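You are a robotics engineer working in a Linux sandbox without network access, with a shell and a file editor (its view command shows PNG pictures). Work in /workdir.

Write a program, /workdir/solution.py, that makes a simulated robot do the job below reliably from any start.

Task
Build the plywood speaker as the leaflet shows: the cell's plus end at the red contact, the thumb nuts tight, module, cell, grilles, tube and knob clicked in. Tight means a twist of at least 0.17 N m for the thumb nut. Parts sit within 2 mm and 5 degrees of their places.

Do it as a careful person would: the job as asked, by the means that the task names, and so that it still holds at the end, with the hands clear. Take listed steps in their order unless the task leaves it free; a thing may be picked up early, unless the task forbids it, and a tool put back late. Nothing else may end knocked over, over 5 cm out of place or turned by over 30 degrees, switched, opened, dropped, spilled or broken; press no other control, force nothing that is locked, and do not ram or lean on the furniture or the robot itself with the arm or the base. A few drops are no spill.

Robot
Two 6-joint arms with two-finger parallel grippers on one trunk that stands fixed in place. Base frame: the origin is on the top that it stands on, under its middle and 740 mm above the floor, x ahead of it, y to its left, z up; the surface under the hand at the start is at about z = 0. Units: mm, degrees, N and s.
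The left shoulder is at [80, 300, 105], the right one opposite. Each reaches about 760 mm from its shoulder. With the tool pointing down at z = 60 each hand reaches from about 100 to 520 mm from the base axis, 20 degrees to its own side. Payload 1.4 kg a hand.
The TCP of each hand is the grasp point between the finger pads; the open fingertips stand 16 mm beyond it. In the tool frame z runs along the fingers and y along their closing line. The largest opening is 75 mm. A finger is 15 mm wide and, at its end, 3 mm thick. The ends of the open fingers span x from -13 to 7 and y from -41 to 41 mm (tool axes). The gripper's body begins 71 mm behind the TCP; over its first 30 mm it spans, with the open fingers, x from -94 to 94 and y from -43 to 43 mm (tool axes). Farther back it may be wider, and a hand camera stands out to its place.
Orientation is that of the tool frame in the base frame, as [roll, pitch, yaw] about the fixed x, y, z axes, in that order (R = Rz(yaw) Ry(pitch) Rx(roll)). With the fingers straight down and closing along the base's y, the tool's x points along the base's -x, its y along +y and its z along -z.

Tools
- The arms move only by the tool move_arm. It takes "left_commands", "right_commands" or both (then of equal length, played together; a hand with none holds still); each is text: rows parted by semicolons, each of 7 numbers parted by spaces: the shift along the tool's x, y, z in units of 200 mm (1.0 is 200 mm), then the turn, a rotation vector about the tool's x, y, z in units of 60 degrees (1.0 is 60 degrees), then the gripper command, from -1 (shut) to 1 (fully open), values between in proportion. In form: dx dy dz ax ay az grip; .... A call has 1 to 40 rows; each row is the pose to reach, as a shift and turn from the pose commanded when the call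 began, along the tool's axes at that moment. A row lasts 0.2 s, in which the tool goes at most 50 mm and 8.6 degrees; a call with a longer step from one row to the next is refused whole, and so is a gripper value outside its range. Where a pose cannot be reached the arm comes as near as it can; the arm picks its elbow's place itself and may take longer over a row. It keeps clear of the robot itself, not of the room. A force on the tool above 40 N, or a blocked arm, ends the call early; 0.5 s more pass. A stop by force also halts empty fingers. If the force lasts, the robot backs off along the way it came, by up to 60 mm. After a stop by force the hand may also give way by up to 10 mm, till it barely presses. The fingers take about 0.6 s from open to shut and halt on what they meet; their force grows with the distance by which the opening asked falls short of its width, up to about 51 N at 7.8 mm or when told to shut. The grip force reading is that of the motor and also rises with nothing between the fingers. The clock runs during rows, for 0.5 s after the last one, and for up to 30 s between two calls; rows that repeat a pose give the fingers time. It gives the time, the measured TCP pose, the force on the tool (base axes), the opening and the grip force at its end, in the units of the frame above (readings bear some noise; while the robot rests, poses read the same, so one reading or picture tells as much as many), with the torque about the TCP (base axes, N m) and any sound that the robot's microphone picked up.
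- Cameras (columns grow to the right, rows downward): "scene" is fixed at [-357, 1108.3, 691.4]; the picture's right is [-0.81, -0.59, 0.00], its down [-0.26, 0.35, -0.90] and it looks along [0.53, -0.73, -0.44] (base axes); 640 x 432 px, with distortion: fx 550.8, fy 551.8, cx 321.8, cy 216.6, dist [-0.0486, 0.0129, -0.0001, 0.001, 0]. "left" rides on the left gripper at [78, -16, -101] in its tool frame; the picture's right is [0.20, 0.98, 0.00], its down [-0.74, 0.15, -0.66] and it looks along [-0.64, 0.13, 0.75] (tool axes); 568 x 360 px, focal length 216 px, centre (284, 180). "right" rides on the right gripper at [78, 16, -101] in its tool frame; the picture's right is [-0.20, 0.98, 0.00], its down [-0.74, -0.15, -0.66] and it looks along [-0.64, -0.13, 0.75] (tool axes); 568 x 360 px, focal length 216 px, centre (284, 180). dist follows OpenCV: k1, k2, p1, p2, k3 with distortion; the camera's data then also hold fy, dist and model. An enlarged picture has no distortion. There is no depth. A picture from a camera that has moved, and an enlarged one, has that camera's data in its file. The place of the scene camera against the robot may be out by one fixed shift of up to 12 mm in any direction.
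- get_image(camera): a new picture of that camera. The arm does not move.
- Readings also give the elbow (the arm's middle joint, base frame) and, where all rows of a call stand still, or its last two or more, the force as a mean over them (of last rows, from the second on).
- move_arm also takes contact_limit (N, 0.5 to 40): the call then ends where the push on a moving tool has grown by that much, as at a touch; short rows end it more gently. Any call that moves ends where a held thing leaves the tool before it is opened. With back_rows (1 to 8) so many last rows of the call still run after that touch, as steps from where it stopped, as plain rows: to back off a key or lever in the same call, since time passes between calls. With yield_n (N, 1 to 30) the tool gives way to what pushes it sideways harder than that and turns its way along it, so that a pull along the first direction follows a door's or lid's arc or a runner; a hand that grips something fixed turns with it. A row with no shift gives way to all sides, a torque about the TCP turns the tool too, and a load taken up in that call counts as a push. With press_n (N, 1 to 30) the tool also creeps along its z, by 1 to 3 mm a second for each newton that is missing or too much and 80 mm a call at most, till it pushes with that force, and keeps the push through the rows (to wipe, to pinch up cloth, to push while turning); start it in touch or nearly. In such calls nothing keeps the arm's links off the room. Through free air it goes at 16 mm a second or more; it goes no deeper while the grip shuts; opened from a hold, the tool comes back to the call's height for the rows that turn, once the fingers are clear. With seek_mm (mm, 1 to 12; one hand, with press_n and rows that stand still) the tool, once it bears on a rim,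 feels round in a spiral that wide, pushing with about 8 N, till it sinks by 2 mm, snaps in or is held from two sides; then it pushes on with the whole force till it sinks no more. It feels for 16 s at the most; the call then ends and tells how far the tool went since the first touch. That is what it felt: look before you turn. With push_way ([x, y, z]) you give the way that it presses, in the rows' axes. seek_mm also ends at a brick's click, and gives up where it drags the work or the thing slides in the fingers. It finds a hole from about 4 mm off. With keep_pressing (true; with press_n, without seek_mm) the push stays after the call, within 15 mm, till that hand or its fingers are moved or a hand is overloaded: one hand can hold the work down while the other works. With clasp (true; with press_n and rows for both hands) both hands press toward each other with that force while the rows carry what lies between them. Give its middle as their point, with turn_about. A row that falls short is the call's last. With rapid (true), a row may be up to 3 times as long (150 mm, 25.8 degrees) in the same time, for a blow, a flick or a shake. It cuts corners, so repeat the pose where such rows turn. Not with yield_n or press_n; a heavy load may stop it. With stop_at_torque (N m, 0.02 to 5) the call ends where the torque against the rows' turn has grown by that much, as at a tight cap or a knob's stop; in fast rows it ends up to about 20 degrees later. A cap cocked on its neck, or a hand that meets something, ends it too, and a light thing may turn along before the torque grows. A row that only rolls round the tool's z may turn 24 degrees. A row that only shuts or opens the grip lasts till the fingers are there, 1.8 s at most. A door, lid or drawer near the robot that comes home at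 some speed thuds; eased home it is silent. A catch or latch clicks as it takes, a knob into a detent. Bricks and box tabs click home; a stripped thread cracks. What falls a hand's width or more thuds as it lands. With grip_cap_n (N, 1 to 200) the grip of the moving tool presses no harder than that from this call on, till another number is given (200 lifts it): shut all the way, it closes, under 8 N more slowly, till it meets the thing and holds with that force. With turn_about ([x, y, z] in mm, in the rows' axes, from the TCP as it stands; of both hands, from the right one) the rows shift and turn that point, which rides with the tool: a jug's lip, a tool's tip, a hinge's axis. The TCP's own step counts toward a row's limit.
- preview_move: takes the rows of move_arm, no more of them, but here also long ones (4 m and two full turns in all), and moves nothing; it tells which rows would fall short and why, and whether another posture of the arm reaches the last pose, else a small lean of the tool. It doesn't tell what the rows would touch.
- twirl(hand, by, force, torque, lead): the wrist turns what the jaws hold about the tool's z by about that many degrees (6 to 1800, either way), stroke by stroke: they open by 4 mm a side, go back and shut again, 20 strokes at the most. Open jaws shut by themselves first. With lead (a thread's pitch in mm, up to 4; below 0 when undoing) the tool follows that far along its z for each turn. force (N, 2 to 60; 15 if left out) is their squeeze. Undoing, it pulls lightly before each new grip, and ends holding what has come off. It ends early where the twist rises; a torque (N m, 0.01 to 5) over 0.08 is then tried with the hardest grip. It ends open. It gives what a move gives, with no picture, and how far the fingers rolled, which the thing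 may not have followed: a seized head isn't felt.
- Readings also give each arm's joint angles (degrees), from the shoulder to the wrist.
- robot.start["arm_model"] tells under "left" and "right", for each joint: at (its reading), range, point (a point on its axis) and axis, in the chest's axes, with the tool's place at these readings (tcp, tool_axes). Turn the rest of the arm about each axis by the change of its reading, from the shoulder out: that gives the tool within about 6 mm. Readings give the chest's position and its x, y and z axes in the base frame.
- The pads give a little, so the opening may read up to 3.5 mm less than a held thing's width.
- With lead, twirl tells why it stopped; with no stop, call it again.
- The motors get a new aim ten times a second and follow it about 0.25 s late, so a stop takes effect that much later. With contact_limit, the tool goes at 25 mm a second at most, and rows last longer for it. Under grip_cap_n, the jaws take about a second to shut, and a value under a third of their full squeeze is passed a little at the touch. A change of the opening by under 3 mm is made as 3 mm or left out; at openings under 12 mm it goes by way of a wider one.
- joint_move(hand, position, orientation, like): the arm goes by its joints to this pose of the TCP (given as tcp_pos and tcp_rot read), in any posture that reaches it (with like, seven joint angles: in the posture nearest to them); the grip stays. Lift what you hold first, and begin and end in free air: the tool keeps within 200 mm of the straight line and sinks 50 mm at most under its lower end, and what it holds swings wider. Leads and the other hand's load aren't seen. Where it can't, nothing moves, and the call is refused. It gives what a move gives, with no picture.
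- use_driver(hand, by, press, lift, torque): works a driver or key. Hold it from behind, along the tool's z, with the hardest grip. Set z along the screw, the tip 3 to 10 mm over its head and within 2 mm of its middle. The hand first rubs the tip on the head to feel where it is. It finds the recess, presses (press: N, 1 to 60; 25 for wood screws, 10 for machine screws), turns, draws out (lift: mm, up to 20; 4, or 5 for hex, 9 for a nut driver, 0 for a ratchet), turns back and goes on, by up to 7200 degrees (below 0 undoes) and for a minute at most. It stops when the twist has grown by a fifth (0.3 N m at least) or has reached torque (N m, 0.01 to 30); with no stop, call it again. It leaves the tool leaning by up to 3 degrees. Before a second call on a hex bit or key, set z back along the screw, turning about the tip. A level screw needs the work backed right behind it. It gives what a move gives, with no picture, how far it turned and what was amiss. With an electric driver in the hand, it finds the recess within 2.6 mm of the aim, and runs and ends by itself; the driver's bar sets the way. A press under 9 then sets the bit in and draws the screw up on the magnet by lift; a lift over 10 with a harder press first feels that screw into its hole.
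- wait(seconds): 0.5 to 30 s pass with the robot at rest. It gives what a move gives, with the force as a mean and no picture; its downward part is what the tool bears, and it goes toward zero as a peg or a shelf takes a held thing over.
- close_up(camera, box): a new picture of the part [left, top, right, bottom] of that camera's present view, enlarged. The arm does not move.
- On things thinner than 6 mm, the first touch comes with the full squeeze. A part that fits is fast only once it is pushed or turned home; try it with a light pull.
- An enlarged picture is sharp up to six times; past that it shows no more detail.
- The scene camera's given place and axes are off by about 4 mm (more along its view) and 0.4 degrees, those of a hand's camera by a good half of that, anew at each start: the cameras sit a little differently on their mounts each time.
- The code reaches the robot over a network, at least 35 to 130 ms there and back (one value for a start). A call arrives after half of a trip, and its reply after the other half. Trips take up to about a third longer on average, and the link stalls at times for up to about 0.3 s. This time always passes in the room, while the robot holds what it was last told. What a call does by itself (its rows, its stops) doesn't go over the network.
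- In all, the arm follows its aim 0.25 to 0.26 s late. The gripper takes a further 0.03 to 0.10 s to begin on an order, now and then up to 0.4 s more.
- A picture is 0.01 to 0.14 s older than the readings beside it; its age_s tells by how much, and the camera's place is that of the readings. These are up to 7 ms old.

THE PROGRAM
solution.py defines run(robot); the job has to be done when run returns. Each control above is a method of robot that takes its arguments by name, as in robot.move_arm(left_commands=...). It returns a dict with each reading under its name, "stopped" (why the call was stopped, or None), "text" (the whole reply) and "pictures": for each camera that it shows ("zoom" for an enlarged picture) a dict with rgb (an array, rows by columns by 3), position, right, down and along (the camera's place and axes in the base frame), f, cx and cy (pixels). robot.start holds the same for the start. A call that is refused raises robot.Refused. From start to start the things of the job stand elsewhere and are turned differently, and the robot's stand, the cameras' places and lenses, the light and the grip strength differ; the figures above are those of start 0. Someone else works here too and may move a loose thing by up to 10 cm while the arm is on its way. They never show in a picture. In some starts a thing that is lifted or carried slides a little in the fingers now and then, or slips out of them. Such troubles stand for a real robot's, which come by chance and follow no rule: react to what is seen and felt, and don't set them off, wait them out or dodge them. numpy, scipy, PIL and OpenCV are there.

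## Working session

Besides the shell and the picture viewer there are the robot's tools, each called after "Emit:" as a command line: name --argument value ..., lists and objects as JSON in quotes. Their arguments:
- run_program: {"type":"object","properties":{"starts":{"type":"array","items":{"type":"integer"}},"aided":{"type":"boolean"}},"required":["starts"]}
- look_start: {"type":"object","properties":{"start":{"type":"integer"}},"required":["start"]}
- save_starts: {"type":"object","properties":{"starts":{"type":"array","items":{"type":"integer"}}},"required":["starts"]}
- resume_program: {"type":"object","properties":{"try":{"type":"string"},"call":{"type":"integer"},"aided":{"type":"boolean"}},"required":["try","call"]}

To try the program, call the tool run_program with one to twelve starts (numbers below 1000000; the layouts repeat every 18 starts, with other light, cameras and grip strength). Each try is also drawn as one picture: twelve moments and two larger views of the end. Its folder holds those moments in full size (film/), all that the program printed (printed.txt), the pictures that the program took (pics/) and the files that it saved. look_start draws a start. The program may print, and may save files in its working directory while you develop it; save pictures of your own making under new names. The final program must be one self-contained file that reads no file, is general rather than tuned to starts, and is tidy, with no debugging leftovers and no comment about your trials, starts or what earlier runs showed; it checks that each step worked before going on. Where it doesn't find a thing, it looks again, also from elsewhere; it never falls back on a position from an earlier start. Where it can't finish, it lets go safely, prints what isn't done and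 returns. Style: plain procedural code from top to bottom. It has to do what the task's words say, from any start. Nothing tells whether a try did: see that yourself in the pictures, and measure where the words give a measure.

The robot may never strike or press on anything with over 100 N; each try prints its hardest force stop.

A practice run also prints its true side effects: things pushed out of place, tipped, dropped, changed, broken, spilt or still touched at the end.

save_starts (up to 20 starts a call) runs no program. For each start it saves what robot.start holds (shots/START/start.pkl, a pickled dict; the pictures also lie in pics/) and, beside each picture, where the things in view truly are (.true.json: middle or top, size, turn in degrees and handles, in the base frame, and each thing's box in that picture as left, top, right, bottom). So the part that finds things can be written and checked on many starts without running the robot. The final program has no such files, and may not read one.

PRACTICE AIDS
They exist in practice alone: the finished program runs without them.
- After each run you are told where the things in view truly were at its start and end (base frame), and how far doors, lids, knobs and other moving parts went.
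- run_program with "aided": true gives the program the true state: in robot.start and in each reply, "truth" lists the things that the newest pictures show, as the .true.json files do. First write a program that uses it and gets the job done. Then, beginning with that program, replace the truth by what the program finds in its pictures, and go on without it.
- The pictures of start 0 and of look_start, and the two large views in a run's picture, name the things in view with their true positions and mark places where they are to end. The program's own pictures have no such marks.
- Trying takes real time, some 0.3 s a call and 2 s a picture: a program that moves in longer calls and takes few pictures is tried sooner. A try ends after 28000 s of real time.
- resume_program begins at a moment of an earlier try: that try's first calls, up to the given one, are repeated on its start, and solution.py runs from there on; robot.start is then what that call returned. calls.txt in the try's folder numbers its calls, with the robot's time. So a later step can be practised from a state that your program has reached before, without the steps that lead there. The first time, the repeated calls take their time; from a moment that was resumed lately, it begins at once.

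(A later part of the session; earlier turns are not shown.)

Emit:
run_program --starts '[181,182,183,184,185,186,187,188,189,190]'

```text
start 181: the program ran to its end; ended at 2131 s after 1370 calls; force stops 0; side effects: none; picture: runs/055_start181/film.png
truly, at the start (base frame, mm): speaker cabinet middle [210.0, -27.0, 49.0], turned -90.0 degrees; speaker front panel middle [360.0, -27.0, 24.0], turned -90.0 degrees; partition middle [290.0, 173.0, 34.0], turned -90.0 degrees; loudspeaker driver middle [398.0, 173.0, 28.0], turned -90.0 degrees; partition middle [290.0, 233.0, 34.0], turned -90.0 degrees; loudspeaker driver middle [438.0, 286.0, 28.0], turned -133.0 degrees; amplifier module middle [180.0, 178.0, 39.0], turned -90.0 degrees; rechargeable cell middle [143.0, 279.0, 20.0], turned 110.0 degrees; thumb nut middle [178.0, -190.0, 19.0], turned 67.0 degrees; thumb nut middle [230.0, -227.0, 19.0], turned -90.0 degrees; thumb nut middle [146.0, -265.0, 19.0], turned 126.0 degrees; thumb nut middle [212.0, -279.0, 19.0], turned -180.0 degrees; grille middle [390.0, -232.0, 16.0], turned -90.0 degrees; grille middle [416.0, -345.0, 16.0], turned 65.0 degrees; bass tube middle [300.0, -232.0, 26.0], turned -90.0 degrees; round knob middle [300.0, -302.0, 19.0], turned -90.0 degrees
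truly, at the end (base frame, mm): speaker cabinet middle [208.0, 9.0, 49.0], turned -96.0 degrees; speaker front panel middle [208.0, 9.0, 73.0], turned -96.0 degrees; loudspeaker driver middle [199.0, -75.0, 65.0], turned 104.0 degrees; loudspeaker driver middle [216.0, 92.0, 65.0], turned -178.0 degrees; amplifier module middle [184.0, 11.0, 69.0], turned -96.0 degrees; rechargeable cell middle [230.0, 7.0, 36.0], turned -97.0 degrees; thumb nut middle [181.0, 135.0, 83.0], turned 18.0 degrees; thumb nut middle [261.0, 127.0, 83.0], turned -118.0 degrees; thumb nut middle [156.0, -109.0, 83.0], turned 60.0 degrees; thumb nut middle [235.0, -118.0, 83.0], turned 156.0 degrees; grille middle [200.0, -75.0, 81.0], turned -25.0 degrees; grille middle [217.0, 93.0, 81.0], turned -110.0 degrees; bass tube middle [230.0, 7.0, 69.0], turned -155.0 degrees; round knob middle [184.0, 11.0, 86.0], turned -126.0 degrees; teal t-shirt middle [244.0, 487.0, 36.0], its own corners (two of the hem, then the upper outer ends) [[189.0, 442.0, 1.0], [226.0, 558.0, 1.0], [167.0, 487.0, 4.0], [268.0, 407.0, 1.0]], the middle of its top edge [203.0, 407.0, 22.0], 14% lying open; folded grey t-shirt middle [314.0, -591.0, 29.0], turned -89.0 degrees
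in its place: cell
in its place: module
in its place: partition
in its place: partition
in its place: panel
in its place: nut
in its place: nut
in its place: nut
in its place: nut
in its place: driver
in its place: driver
in its place: grille
in its place: grille
in its place: knob
in its place: tube

start 182: the program ran to its end; ended at 1926 s after 1223 calls; force stops 0; side effects: none; picture: runs/055_start182/film.png
truly, at the start (base frame, mm): speaker cabinet middle [210.0, 23.0, 49.0], turned -90.0 degrees; speaker front panel middle [360.0, 23.0, 24.0], turned -90.0 degrees; partition middle [290.0, 223.0, 34.0], turned -90.0 degrees; loudspeaker driver middle [398.0, 223.0, 28.0], turned -90.0 degrees; partition middle [290.0, 283.0, 34.0], turned -90.0 degrees; loudspeaker driver middle [405.0, 419.0, 20.0], turned -179.0 degrees; rechargeable cell middle [180.0, 318.0, 22.0], turned -90.0 degrees; thumb nut middle [148.0, -193.0, 19.0], turned 126.0 degrees; thumb nut middle [226.0, -154.0, 19.0], turned -113.0 degrees; thumb nut middle [144.0, -236.0, 19.0], turned -80.0 degrees; thumb nut middle [199.0, -236.0, 19.0], turned 50.0 degrees; grille middle [390.0, -182.0, 16.0], turned -90.0 degrees; grille middle [371.0, -270.0, 16.0], turned -171.0 degrees; bass tube middle [319.0, -207.0, 26.0], turned 2.0 degrees; round knob middle [300.0, -252.0, 19.0], turned -90.0 degrees; folded grey t-shirt middle [314.0, -541.0, 29.0], turned -89.0 degrees
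truly, at the end (base frame, mm): speaker cabinet middle [193.0, 10.0, 49.0], turned -91.0 degrees; speaker front panel middle [193.0, 10.0, 73.0], turned -91.0 degrees; loudspeaker driver middle [191.0, -74.0, 65.0], turned -32.0 degrees; loudspeaker driver middle [194.0, 94.0, 65.0], turned 52.0 degrees; amplifier module middle [169.0, 11.0, 69.0], turned -91.0 degrees; thumb nut middle [235.0, 133.0, 83.0], turned -34.0 degrees; thumb nut middle [155.0, 134.0, 83.0], turned 89.0 degrees; thumb nut middle [151.0, -112.0, 83.0], turned -153.0 degrees; thumb nut middle [231.0, -113.0, 83.0], turned 20.0 degrees; grille middle [191.0, -74.0, 81.0], turned -41.0 degrees; grille middle [194.0, 94.0, 81.0], turned -2.0 degrees; bass tube middle [215.0, 10.0, 69.0], turned 150.0 degrees; round knob middle [169.0, 11.0, 86.0], turned -61.0 degrees; teal t-shirt middle [244.0, 537.0, 36.0], its own corners (two of the hem, then the upper outer ends) [[189.0, 492.0, 1.0], [226.0, 608.0, 1.0], [167.0, 537.0, 4.0], [268.0, 457.0, 1.0]], the middle of its top edge [203.0, 457.0, 22.0], 14% lying open; folded grey t-shirt middle [314.0, -541.0, 29.0], turned -89.0 degrees; folded grey t-shirt middle [331.0, -536.0, 9.0], turned -91.0 degrees
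in its place: cell
in its place: module
in its place: partition
in its place: partition
in its place: panel
in its place: nut
in its place: nut
in its place: nut
in its place: nut
in its place: driver
in its place: driver
in its place: grille
in its place: grille
trouble: the knob is not where it was
in its place: knob
in its place: tube

start 183: the program ran to its end; ended at 1846 s after 1163 calls; force stops 0; side effects: none; picture: runs/055_start183/film.png
truly, at the start (base frame, mm): speaker cabinet middle [260.0, -30.0, 49.0], turned -90.0 degrees; speaker front panel middle [410.0, -29.0, 24.0], turned -90.0 degrees; partition middle [340.0, 170.0, 34.0], turned -90.0 degrees; loudspeaker driver middle [448.0, 171.0, 28.0], turned -90.0 degrees; partition middle [339.0, 230.0, 34.0], turned -90.0 degrees; loudspeaker driver middle [488.0, 369.0, 21.0], turned 11.0 degrees; amplifier module middle [230.0, 175.0, 39.0], turned -90.0 degrees; rechargeable cell middle [191.0, 269.0, 20.0], turned 123.0 degrees; thumb nut middle [226.0, -230.0, 19.0], turned -90.0 degrees; thumb nut middle [281.0, -230.0, 19.0], turned -90.0 degrees; thumb nut middle [213.0, -324.0, 19.0], turned 78.0 degrees; thumb nut middle [290.0, -336.0, 19.0], turned -94.0 degrees; grille middle [437.0, -212.0, 16.0], turned 81.0 degrees; grille middle [508.0, -358.0, 14.0], turned -137.0 degrees; bass tube middle [351.0, -235.0, 26.0], turned -90.0 degrees; round knob middle [352.0, -305.0, 19.0], turned -90.0 degrees
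truly, at the end (base frame, mm): speaker cabinet middle [241.0, 1.0, 49.0], turned -90.0 degrees; speaker front panel middle [240.0, 2.0, 73.0], turned -90.0 degrees; loudspeaker driver middle [240.0, -82.0, 65.0], turned -121.0 degrees; loudspeaker driver middle [241.0, 86.0, 65.0], turned 12.0 degrees; amplifier module middle [217.0, 2.0, 69.0], turned -90.0 degrees; rechargeable cell middle [263.0, 1.0, 36.0], turned -90.0 degrees; thumb nut middle [201.0, 125.0, 83.0], turned 59.0 degrees; thumb nut middle [281.0, 124.0, 83.0], turned -123.0 degrees; thumb nut middle [200.0, -121.0, 83.0], turned 143.0 degrees; thumb nut middle [280.0, -122.0, 83.0], turned -125.0 degrees; grille middle [240.0, -82.0, 81.0], turned 140.0 degrees; grille middle [240.0, 86.0, 81.0], turned -71.0 degrees; bass tube middle [262.0, 2.0, 69.0], turned -142.0 degrees; round knob middle [217.0, 2.0, 86.0], turned -21.0 degrees; teal t-shirt middle [294.0, 487.0, 36.0], its own corners (two of the hem, then the upper outer ends) [[239.0, 442.0, 1.0], [276.0, 558.0, 1.0], [217.0, 487.0, 4.0], [318.0, 407.0, 1.0]], the middle of its top edge [253.0, 407.0, 22.0], 14% lying open; folded grey t-shirt middle [364.0, -591.0, 29.0], turned -89.0 degrees
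in its place: cell
in its place: module
in its place: partition
in its place: partition
in its place: panel
in its place: nut
in its place: nut
in its place: nut
in its place: nut
in its place: driver
in its place: driver
in its place: grille
in its place: grille
in its place: knob
in its place: tube

start 184: the program ran to its end; ended at 1707 s after 1119 calls; force stops 0; side effects: none; picture: runs/055_start184/film.png
truly, at the start (base frame, mm): speaker cabinet middle [209.0, -40.0, 49.0], turned -122.0 degrees; speaker front panel middle [410.0, -27.0, 24.0], turned -90.0 degrees; partition middle [340.0, 173.0, 34.0], turned -90.0 degrees; loudspeaker driver middle [448.0, 173.0, 28.0], turned -90.0 degrees; partition middle [340.0, 233.0, 34.0], turned -90.0 degrees; loudspeaker driver middle [401.0, 278.0, 28.0], turned 103.0 degrees; amplifier module middle [230.0, 178.0, 39.0], turned -90.0 degrees; rechargeable cell middle [230.0, 268.0, 22.0], turned -90.0 degrees; thumb nut middle [202.0, -239.0, 19.0], turned -26.0 degrees; thumb nut middle [280.0, -227.0, 19.0], turned -90.0 degrees; thumb nut middle [216.0, -304.0, 19.0], turned -45.0 degrees; thumb nut middle [263.0, -337.0, 19.0], turned 96.0 degrees; grille middle [440.0, -232.0, 16.0], turned -90.0 degrees; grille middle [440.0, -322.0, 16.0], turned -90.0 degrees; bass tube middle [350.0, -232.0, 26.0], turned -90.0 degrees; round knob middle [350.0, -302.0, 19.0], turned -90.0 degrees
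truly, at the end (base frame, mm): speaker cabinet middle [245.0, 7.0, 49.0], turned -89.0 degrees; speaker front panel middle [245.0, 8.0, 73.0], turned -89.0 degrees; loudspeaker driver middle [246.0, -76.0, 65.0], turned -109.0 degrees; loudspeaker driver middle [243.0, 92.0, 65.0], turned 54.0 degrees; amplifier module middle [221.0, 7.0, 69.0], turned -89.0 degrees; thumb nut middle [283.0, 131.0, 83.0], turned 69.0 degrees; thumb nut middle [203.0, 130.0, 83.0], turned -54.0 degrees; thumb nut middle [207.0, -116.0, 83.0], turned -19.0 degrees; grille middle [247.0, -76.0, 81.0], turned -109.0 degrees; grille middle [243.0, 92.0, 81.0], turned 92.0 degrees; bass tube middle [267.0, 8.0, 69.0], turned 71.0 degrees; round knob middle [221.0, 7.0, 86.0], turned -139.0 degrees; teal t-shirt middle [294.0, 487.0, 36.0], its own corners (two of the hem, then the upper outer ends) [[239.0, 442.0, 1.0], [276.0, 558.0, 1.0], [217.0, 487.0, 4.0], [318.0, 407.0, 1.0]], the middle of its top edge [253.0, 407.0, 22.0], 14% lying open; folded grey t-shirt middle [364.0, -591.0, 29.0], turned -89.0 degrees; banana plug middle [154.0, 598.0, 6.0], turned 180.0 degrees; folded grey t-shirt middle [381.0, -586.0, 9.0], turned -91.0 degrees
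in its place: cell
in its place: module
in its place: partition
in its place: partition
in its place: panel
in its place: nut
in its place: nut
in its place: nut
in its place: nut
in its place: driver
in its place: driver
in its place: grille
in its place: grille
in its place: knob
in its place: tube

start 185: the program ran to its end; ended at 1834 s after 1252 calls; force stops 0; side effects: none; picture: runs/055_start185/film.png
truly, at the start (base frame, mm): speaker cabinet middle [206.0, 70.0, 44.0], turned 47.0 degrees; speaker front panel middle [410.0, 73.0, 24.0], turned -90.0 degrees; partition middle [340.0, 273.0, 34.0], turned -90.0 degrees; loudspeaker driver middle [448.0, 273.0, 28.0], turned -90.0 degrees; partition middle [340.0, 333.0, 34.0], turned -90.0 degrees; loudspeaker driver middle [474.0, 420.0, 28.0], turned 172.0 degrees; amplifier module middle [230.0, 278.0, 39.0], turned -90.0 degrees; rechargeable cell middle [230.0, 368.0, 22.0], turned -90.0 degrees; thumb nut middle [196.0, -105.0, 19.0], turned 159.0 degrees; thumb nut middle [264.0, -104.0, 19.0], turned -6.0 degrees; thumb nut middle [242.0, -165.0, 19.0], turned 92.0 degrees; thumb nut middle [273.0, -216.0, 19.0], turned 127.0 degrees; grille middle [440.0, -132.0, 16.0], turned -90.0 degrees; grille middle [469.0, -239.0, 16.0], turned 14.0 degrees; bass tube middle [350.0, -132.0, 26.0], turned -90.0 degrees; round knob middle [360.0, -216.0, 19.0], turned 43.0 degrees
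truly, at the end (base frame, mm): speaker cabinet middle [241.0, 57.0, 49.0], turned -89.0 degrees; speaker front panel middle [241.0, 56.0, 73.0], turned -89.0 degrees; partition middle [241.0, 13.0, 48.0], turned -89.0 degrees; loudspeaker driver middle [242.0, -28.0, 65.0], turned 179.0 degrees; loudspeaker driver middle [240.0, 140.0, 65.0], turned -159.0 degrees; rechargeable cell middle [263.0, 57.0, 36.0], turned -90.0 degrees; thumb nut middle [200.0, 179.0, 83.0], turned 172.0 degrees; thumb nut middle [280.0, 180.0, 83.0], turned 10.0 degrees; thumb nut middle [202.0, -66.0, 83.0], turned 113.0 degrees; thumb nut middle [282.0, -66.0, 83.0], turned 68.0 degrees; grille middle [242.0, -28.0, 81.0], turned -41.0 degrees; grille middle [240.0, 140.0, 81.0], turned -167.0 degrees; bass tube middle [263.0, 56.0, 69.0], turned -169.0 degrees; round knob middle [217.0, 57.0, 86.0], turned -8.0 degrees; folded grey t-shirt middle [364.0, -491.0, 29.0], turned -89.0 degrees; folded grey t-shirt middle [381.0, -486.0, 9.0], turned -91.0 degrees
in its place: cell
in its place: module
in its place: partition
in its place: partition
in its place: panel
in its place: nut
in its place: nut
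in its place: nut
in its place: nut
in its place: driver
in its place: driver
in its place: grille
in its place: grille
in its place: knob
in its place: tube

start 186: the program ran to its end; ended at 1987 s after 1244 calls; force stops 0; side effects: none; picture: runs/055_start186/film.png
truly, at the start (base frame, mm): speaker cabinet middle [223.0, -81.0, 49.0], turned -67.0 degrees; speaker front panel middle [410.0, -77.0, 24.0], turned -90.0 degrees; partition middle [340.0, 123.0, 34.0], turned -90.0 degrees; loudspeaker driver middle [448.0, 123.0, 28.0], turned -90.0 degrees; partition middle [340.0, 183.0, 34.0], turned -90.0 degrees; loudspeaker driver middle [533.0, 280.0, 20.0], turned 115.0 degrees; amplifier module middle [230.0, 128.0, 39.0], turned -90.0 degrees; thumb nut middle [225.0, -277.0, 19.0], turned -90.0 degrees; thumb nut middle [307.0, -286.0, 19.0], turned 178.0 degrees; thumb nut middle [200.0, -324.0, 19.0], turned -30.0 degrees; thumb nut middle [265.0, -365.0, 19.0], turned -57.0 degrees; grille middle [440.0, -282.0, 16.0], turned -90.0 degrees; grille middle [444.0, -399.0, 16.0], turned 56.0 degrees; bass tube middle [350.0, -282.0, 26.0], turned -90.0 degrees; round knob middle [346.0, -392.0, 19.0], turned -113.0 degrees; teal t-shirt middle [294.0, 437.0, 36.0], its own corners (two of the hem, then the upper outer ends) [[239.0, 392.0, 1.0], [276.0, 508.0, 1.0], [217.0, 437.0, 4.0], [318.0, 357.0, 1.0]], the middle of its top edge [253.0, 357.0, 22.0], 14% lying open
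truly, at the end (base frame, mm): speaker cabinet middle [246.0, -43.0, 49.0], turned -90.0 degrees; speaker front panel middle [246.0, -43.0, 73.0], turned -90.0 degrees; loudspeaker driver middle [246.0, -127.0, 65.0], turned 70.0 degrees; loudspeaker driver middle [247.0, 41.0, 65.0], turned 171.0 degrees; rechargeable cell middle [268.0, -43.0, 36.0], turned -91.0 degrees; thumb nut middle [206.0, 80.0, 83.0], turned 66.0 degrees; thumb nut middle [286.0, 80.0, 83.0], turned -10.0 degrees; thumb nut middle [206.0, -166.0, 83.0], turned 17.0 degrees; thumb nut middle [286.0, -166.0, 83.0], turned -89.0 degrees; grille middle [246.0, -127.0, 81.0], turned -20.0 degrees; grille middle [247.0, 41.0, 81.0], turned -125.0 degrees; bass tube middle [268.0, -43.0, 69.0], turned 59.0 degrees; round knob middle [222.0, -43.0, 86.0], turned -34.0 degrees; teal t-shirt middle [294.0, 437.0, 36.0], its own corners (two of the hem, then the upper outer ends) [[239.0, 392.0, 1.0], [276.0, 508.0, 1.0], [217.0, 437.0, 4.0], [318.0, 357.0, 1.0]], the middle of its top edge [253.0, 357.0, 22.0], 14% lying open; banana plug middle [154.0, 548.0, 6.0], turned 180.0 degrees; banana plug middle [116.0, 548.0, 6.0], turned 180.0 degrees
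in its place: cell
in its place: module
in its place: partition
in its place: partition
in its place: panel
in its place: nut
in its place: nut
in its place: nut
in its place: nut
in its place: driver
in its place: driver
in its place: grille
in its place: grille
in its place: knob
in its place: tube

start 187: the program ran to its end; ended at 1922 s after 1217 calls; force stops 0; side effects: none; picture: runs/055_start187/film.png
truly, at the start (base frame, mm): speaker cabinet middle [223.0, -5.0, 49.0], turned 100.0 degrees; speaker front panel middle [410.0, -27.0, 24.0], turned -90.0 degrees; partition middle [340.0, 173.0, 34.0], turned -90.0 degrees; loudspeaker driver middle [448.0, 173.0, 28.0], turned -90.0 degrees; partition middle [340.0, 233.0, 34.0], turned -90.0 degrees; loudspeaker driver middle [421.0, 291.0, 28.0], turned 51.0 degrees; amplifier module middle [230.0, 178.0, 39.0], turned -90.0 degrees; rechargeable cell middle [192.0, 262.0, 20.0], turned -64.0 degrees; thumb nut middle [216.0, -218.0, 19.0], turned -56.0 degrees; thumb nut middle [296.0, -213.0, 19.0], turned -60.0 degrees; thumb nut middle [212.0, -344.0, 19.0], turned 84.0 degrees; thumb nut middle [248.0, -298.0, 19.0], turned -40.0 degrees; grille middle [440.0, -232.0, 16.0], turned -90.0 degrees; grille middle [507.0, -333.0, 14.0], turned -144.0 degrees; bass tube middle [350.0, -232.0, 26.0], turned -90.0 degrees; round knob middle [350.0, -302.0, 19.0], turned -90.0 degrees
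truly, at the end (base frame, mm): speaker cabinet middle [240.0, 5.0, 49.0], turned -90.0 degrees; speaker front panel middle [240.0, 6.0, 73.0], turned -90.0 degrees; loudspeaker driver middle [240.0, -78.0, 65.0], turned 129.0 degrees; loudspeaker driver middle [240.0, 89.0, 65.0], turned -60.0 degrees; amplifier module middle [216.0, 5.0, 69.0], turned -90.0 degrees; rechargeable cell middle [262.0, 5.0, 36.0], turned -90.0 degrees; thumb nut middle [200.0, 128.0, 83.0], turned -108.0 degrees; thumb nut middle [280.0, 128.0, 83.0], turned 140.0 degrees; thumb nut middle [279.0, -118.0, 83.0], turned 91.0 degrees; thumb nut middle [199.0, -118.0, 83.0], turned -20.0 degrees; grille middle [240.0, -78.0, 81.0], turned -32.0 degrees; grille middle [240.0, 90.0, 81.0], turned 33.0 degrees; bass tube middle [262.0, 6.0, 69.0], turned -152.0 degrees; round knob middle [216.0, 5.0, 86.0], turned -131.0 degrees; teal t-shirt middle [294.0, 487.0, 36.0], its own corners (two of the hem, then the upper outer ends) [[239.0, 442.0, 1.0], [276.0, 558.0, 1.0], [217.0, 487.0, 4.0], [318.0, 407.0, 1.0]], the middle of its top edge [253.0, 407.0, 22.0], 14% lying open; folded grey t-shirt middle [364.0, -591.0, 29.0], turned -89.0 degrees
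trouble: stopped in row 5 (right hand): the held thing left the tool; the commanded pose is now the measured one
in its place: cell
in its place: module
in its place: partition
in its place: partition
in its place: panel
in its place: nut
in its place: nut
in its place: nut
in its place: nut
in its place: driver
in its place: driver
in its place: grille
in its place: grille
in its place: knob
in its place: tube

start 188: the program ran to its end; ended at 1831 s after 1222 calls; force stops 0; side effects: none; picture: runs/055_start188/film.png
truly, at the start (base frame, mm): speaker cabinet middle [241.0, 41.0, 49.0], turned 89.0 degrees; speaker front panel middle [360.0, 23.0, 24.0], turned -90.0 degrees; partition middle [290.0, 223.0, 34.0], turned -90.0 degrees; loudspeaker driver middle [398.0, 223.0, 28.0], turned -90.0 degrees; partition middle [290.0, 283.0, 34.0], turned -90.0 degrees; loudspeaker driver middle [398.0, 308.0, 28.0], turned -90.0 degrees; amplifier module middle [180.0, 228.0, 39.0], turned -90.0 degrees; rechargeable cell middle [188.0, 280.0, 20.0], turned 9.0 degrees; thumb nut middle [164.0, -138.0, 19.0], turned -113.0 degrees; thumb nut middle [257.0, -179.0, 19.0], turned 111.0 degrees; thumb nut middle [175.0, -232.0, 19.0], turned -90.0 degrees; thumb nut middle [230.0, -232.0, 19.0], turned -90.0 degrees; grille middle [427.0, -193.0, 16.0], turned 173.0 degrees; grille middle [453.0, -285.0, 15.0], turned -89.0 degrees; bass tube middle [300.0, -182.0, 26.0], turned -90.0 degrees; round knob middle [294.0, -277.0, 19.0], turned -19.0 degrees
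truly, at the end (base frame, mm): speaker cabinet middle [197.0, 35.0, 49.0], turned -90.0 degrees; speaker front panel middle [197.0, 35.0, 73.0], turned -90.0 degrees; loudspeaker driver middle [197.0, -48.0, 65.0], turned -39.0 degrees; loudspeaker driver middle [196.0, 119.0, 65.0], turned -139.0 degrees; amplifier module middle [173.0, 35.0, 69.0], turned -90.0 degrees; rechargeable cell middle [219.0, 35.0, 36.0], turned -90.0 degrees; thumb nut middle [157.0, 158.0, 83.0], turned -160.0 degrees; thumb nut middle [237.0, 158.0, 83.0], turned -73.0 degrees; thumb nut middle [157.0, -88.0, 83.0], turned -36.0 degrees; thumb nut middle [237.0, -88.0, 83.0], turned -137.0 degrees; grille middle [198.0, -49.0, 81.0], turned -116.0 degrees; grille middle [196.0, 119.0, 81.0], turned 154.0 degrees; bass tube middle [219.0, 35.0, 69.0], turned -169.0 degrees; round knob middle [173.0, 35.0, 86.0], turned -58.0 degrees; teal t-shirt middle [244.0, 537.0, 36.0], its own corners (two of the hem, then the upper outer ends) [[189.0, 492.0, 1.0], [226.0, 608.0, 1.0], [167.0, 537.0, 4.0], [268.0, 457.0, 1.0]], the middle of its top edge [203.0, 457.0, 22.0], 14% lying open; folded grey t-shirt middle [314.0, -541.0, 29.0], turned -89.0 degrees
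trouble: stopped in row 14 (left hand): the held thing left the tool; the commanded pose is now the measured one
in its place: cell
in its place: module
in its place: partition
in its place: partition
in its place: panel
in its place: nut
in its place: nut
in its place: nut
in its place: nut
in its place: driver
in its place: driver
in its place: grille
trouble: the grille is not where it was
in its place: grille
in its place: knob
in its place: tube

start 189: the program ran to its end; ended at 2889 s after 1854 calls; force stops 0; side effects: none; picture: runs/055_start189/film.png
truly, at the start (base frame, mm): speaker cabinet middle [260.0, 73.0, 49.0], turned -90.0 degrees; speaker front panel middle [410.0, 73.0, 24.0], turned -90.0 degrees; partition middle [340.0, 273.0, 34.0], turned -90.0 degrees; loudspeaker driver middle [448.0, 273.0, 28.0], turned -90.0 degrees; partition middle [340.0, 333.0, 34.0], turned -90.0 degrees; loudspeaker driver middle [465.0, 430.0, 28.0], turned 70.0 degrees; amplifier module middle [230.0, 278.0, 39.0], turned -90.0 degrees; rechargeable cell middle [243.0, 372.0, 21.0], turned -121.0 degrees; thumb nut middle [221.0, -91.0, 19.0], turned 65.0 degrees; thumb nut middle [286.0, -88.0, 19.0], turned -74.0 degrees; thumb nut middle [237.0, -247.0, 19.0], turned -29.0 degrees; thumb nut middle [305.0, -199.0, 19.0], turned -173.0 degrees; grille middle [440.0, -132.0, 16.0], turned -90.0 degrees; grille middle [486.0, -254.0, 16.0], turned -31.0 degrees; bass tube middle [375.0, -178.0, 26.0], turned -64.0 degrees; round knob middle [378.0, -236.0, 19.0], turned 70.0 degrees
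truly, at the end (base frame, mm): speaker cabinet middle [272.0, 102.0, 50.0], turned -94.0 degrees; speaker front panel middle [272.0, 102.0, 75.0], turned -94.0 degrees; loudspeaker driver middle [266.0, 19.0, 66.0], turned -147.0 degrees; loudspeaker driver middle [278.0, 185.0, 66.0], turned -56.0 degrees; thumb nut middle [241.0, 227.0, 85.0], turned 41.0 degrees; thumb nut middle [321.0, 222.0, 85.0], turned -64.0 degrees; thumb nut middle [303.0, -24.0, 84.0], turned 180.0 degrees; thumb nut middle [224.0, -18.0, 84.0], turned 75.0 degrees; grille middle [266.0, 18.0, 82.0], turned 122.0 degrees; grille middle [278.0, 185.0, 82.0], turned -40.0 degrees; bass tube middle [294.0, 100.0, 70.0], turned -34.0 degrees; round knob middle [248.0, 104.0, 87.0], turned 122.0 degrees; folded grey t-shirt middle [364.0, -491.0, 29.0], turned -89.0 degrees; folded grey t-shirt middle [381.0, -486.0, 9.0], turned -91.0 degrees; banana plug middle [154.0, -552.0, 6.0], turned 0.0 degrees; teal t-shirt middle [294.0, 586.0, 34.0], its own corners (two of the hem, then the upper outer ends) [[239.0, 542.0, 1.0], [276.0, 658.0, 1.0], [217.0, 587.0, 4.0], [318.0, 509.0, 1.0]], the middle of its top edge [252.0, 505.0, 22.0], 14% lying open
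trouble: the cabinet is not where it was
in its place: cell
trouble: the module is not where it was
in its place: module
trouble: the partition is not where it was
in its place: partition
trouble: the partition is not where it was
in its place: partition
trouble: the panel is not where it was
in its place: panel
in its place: nut
trouble: the fingers do not get to the nut
in its place: nut
in its place: nut
in its place: nut
trouble: the driver is not where it was
in its place: driver
trouble: the driver is not where it was
in its place: driver
in its place: grille
in its place: grille
in its place: knob
in its place: tube

start 190: the program ran to its end; ended at 2016 s after 1361 calls; force stops 0; side effects: none; picture: runs/055_start190/film.png
truly, at the start (base frame, mm): speaker cabinet middle [233.0, 53.0, 49.0], turned -86.0 degrees; speaker front panel middle [360.0, 23.0, 24.0], turned -90.0 degrees; loudspeaker driver middle [398.0, 223.0, 28.0], turned -90.0 degrees; partition middle [290.0, 283.0, 34.0], turned -90.0 degrees; loudspeaker driver middle [301.0, 342.0, 28.0], turned 108.0 degrees; rechargeable cell middle [140.0, 335.0, 20.0], turned 66.0 degrees; thumb nut middle [205.0, -138.0, 19.0], turned 166.0 degrees; thumb nut middle [230.0, -177.0, 19.0], turned -90.0 degrees; thumb nut middle [166.0, -282.0, 19.0], turned -139.0 degrees; thumb nut middle [255.0, -271.0, 19.0], turned -21.0 degrees; grille middle [418.0, -180.0, 16.0], turned -145.0 degrees; grille middle [431.0, -305.0, 16.0], turned -140.0 degrees; bass tube middle [300.0, -182.0, 26.0], turned -90.0 degrees; round knob middle [300.0, -252.0, 19.0], turned -90.0 degrees; folded grey t-shirt middle [314.0, -541.0, 29.0], turned -89.0 degrees; folded grey t-shirt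 middle [331.0, -536.0, 9.0], turned -91.0 degrees
truly, at the end (base frame, mm): speaker cabinet middle [194.0, 32.0, 49.0], turned -90.0 degrees; speaker front panel middle [194.0, 32.0, 73.0], turned -90.0 degrees; partition middle [194.0, -11.0, 48.0], turned -90.0 degrees; loudspeaker driver middle [194.0, -52.0, 65.0], turned -30.0 degrees; loudspeaker driver middle [193.0, 116.0, 65.0], turned 48.0 degrees; rechargeable cell middle [216.0, 33.0, 36.0], turned -90.0 degrees; thumb nut middle [153.0, 155.0, 83.0], turned 156.0 degrees; thumb nut middle [233.0, 156.0, 83.0], turned 82.0 degrees; thumb nut middle [155.0, -91.0, 83.0], turned 174.0 degrees; thumb nut middle [235.0, -90.0, 83.0], turned -59.0 degrees; grille middle [194.0, -52.0, 81.0], turned -85.0 degrees; grille middle [193.0, 116.0, 81.0], turned 50.0 degrees; bass tube middle [216.0, 32.0, 69.0], turned -160.0 degrees; round knob middle [170.0, 32.0, 86.0], turned -140.0 degrees; teal t-shirt middle [244.0, 537.0, 36.0], its own corners (two of the hem, then the upper outer ends) [[189.0, 492.0, 1.0], [226.0, 608.0, 1.0], [167.0, 537.0, 4.0], [268.0, 457.0, 1.0]], the middle of its top edge [203.0, 457.0, 22.0], 14% lying open; folded grey t-shirt middle [314.0, -541.0, 29.0], turned -89.0 degrees
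trouble: the fingers do not get to the cell
trouble: the fingers do not get to the cell
in its place: cell
in its place: module
in its place: partition
in its place: partition
in its place: panel
in its place: nut
trouble: joint_move was refused: it found no way there; nothing moved
trouble: joint_move was refused: it found no way there; nothing moved
trouble: the arm cannot get there
trouble: joint_move was refused: it found no way there; nothing moved
trouble: the arm cannot get there
in its place: nut
in its place: nut
in its place: nut
in its place: driver
in its place: driver
in its place: grille
in its place: grille
in its place: knob
in its place: tube
```

View /workdir/runs/055_start189/film.png

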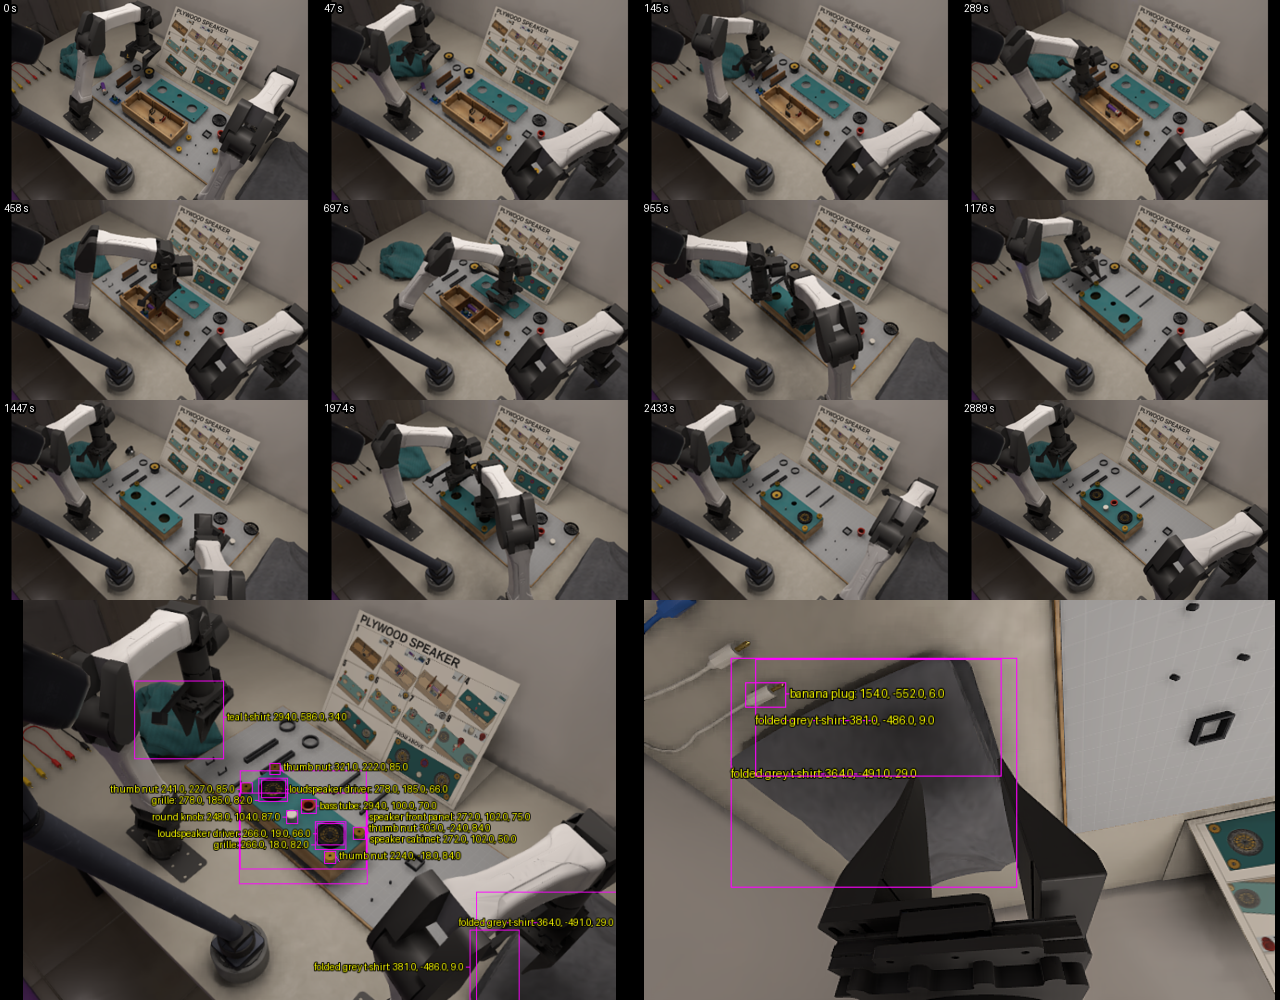

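```bash
cd /workdir && cp -r src dev/src_055 && cp solution.py dev/solution_055.py; ls runs/055_start189 runs/055_start189/film; head -30 runs/055_start189/calls.txt
```

```text
runs/055_start189:
calls.txt
film
film.png
pics
printed.txt
solution.py

runs/055_start189/film:
00_0s.png
01_47s.png
02_145s.png
03_289s.png
04_458s.png
05_697s.png
06_955s.png
07_1176s.png
08_1447s.png
09_1974s.png
10_2433s.png
11_2889s.png
1 0.8 s joint_move
2 4.5 s move_arm
3 4.6 s close_up
4 5.2 s get_image
5 5.4 s close_up
6 5.5 s close_up
7 8.4 s move_arm
8 8.5 s get_image
9 8.7 s close_up
10 8.8 s close_up
11 12.1 s move_arm
12 12.2 s get_image
13 12.4 s close_up
14 12.6 s close_up
15 15.2 s move_arm
16 15.3 s get_image
17 15.5 s close_up
18 15.6 s close_up
19 18.1 s move_arm
20 18.3 s get_image
21 18.4 s close_up
22 18.6 s close_up
23 20.8 s move_arm
24 20.9 s get_image
25 21.1 s close_up
26 21.2 s close_up
27 23.7 s move_arm
28 24.5 s joint_move
29 28.2 s move_arm
30 28.3 s close_up
```

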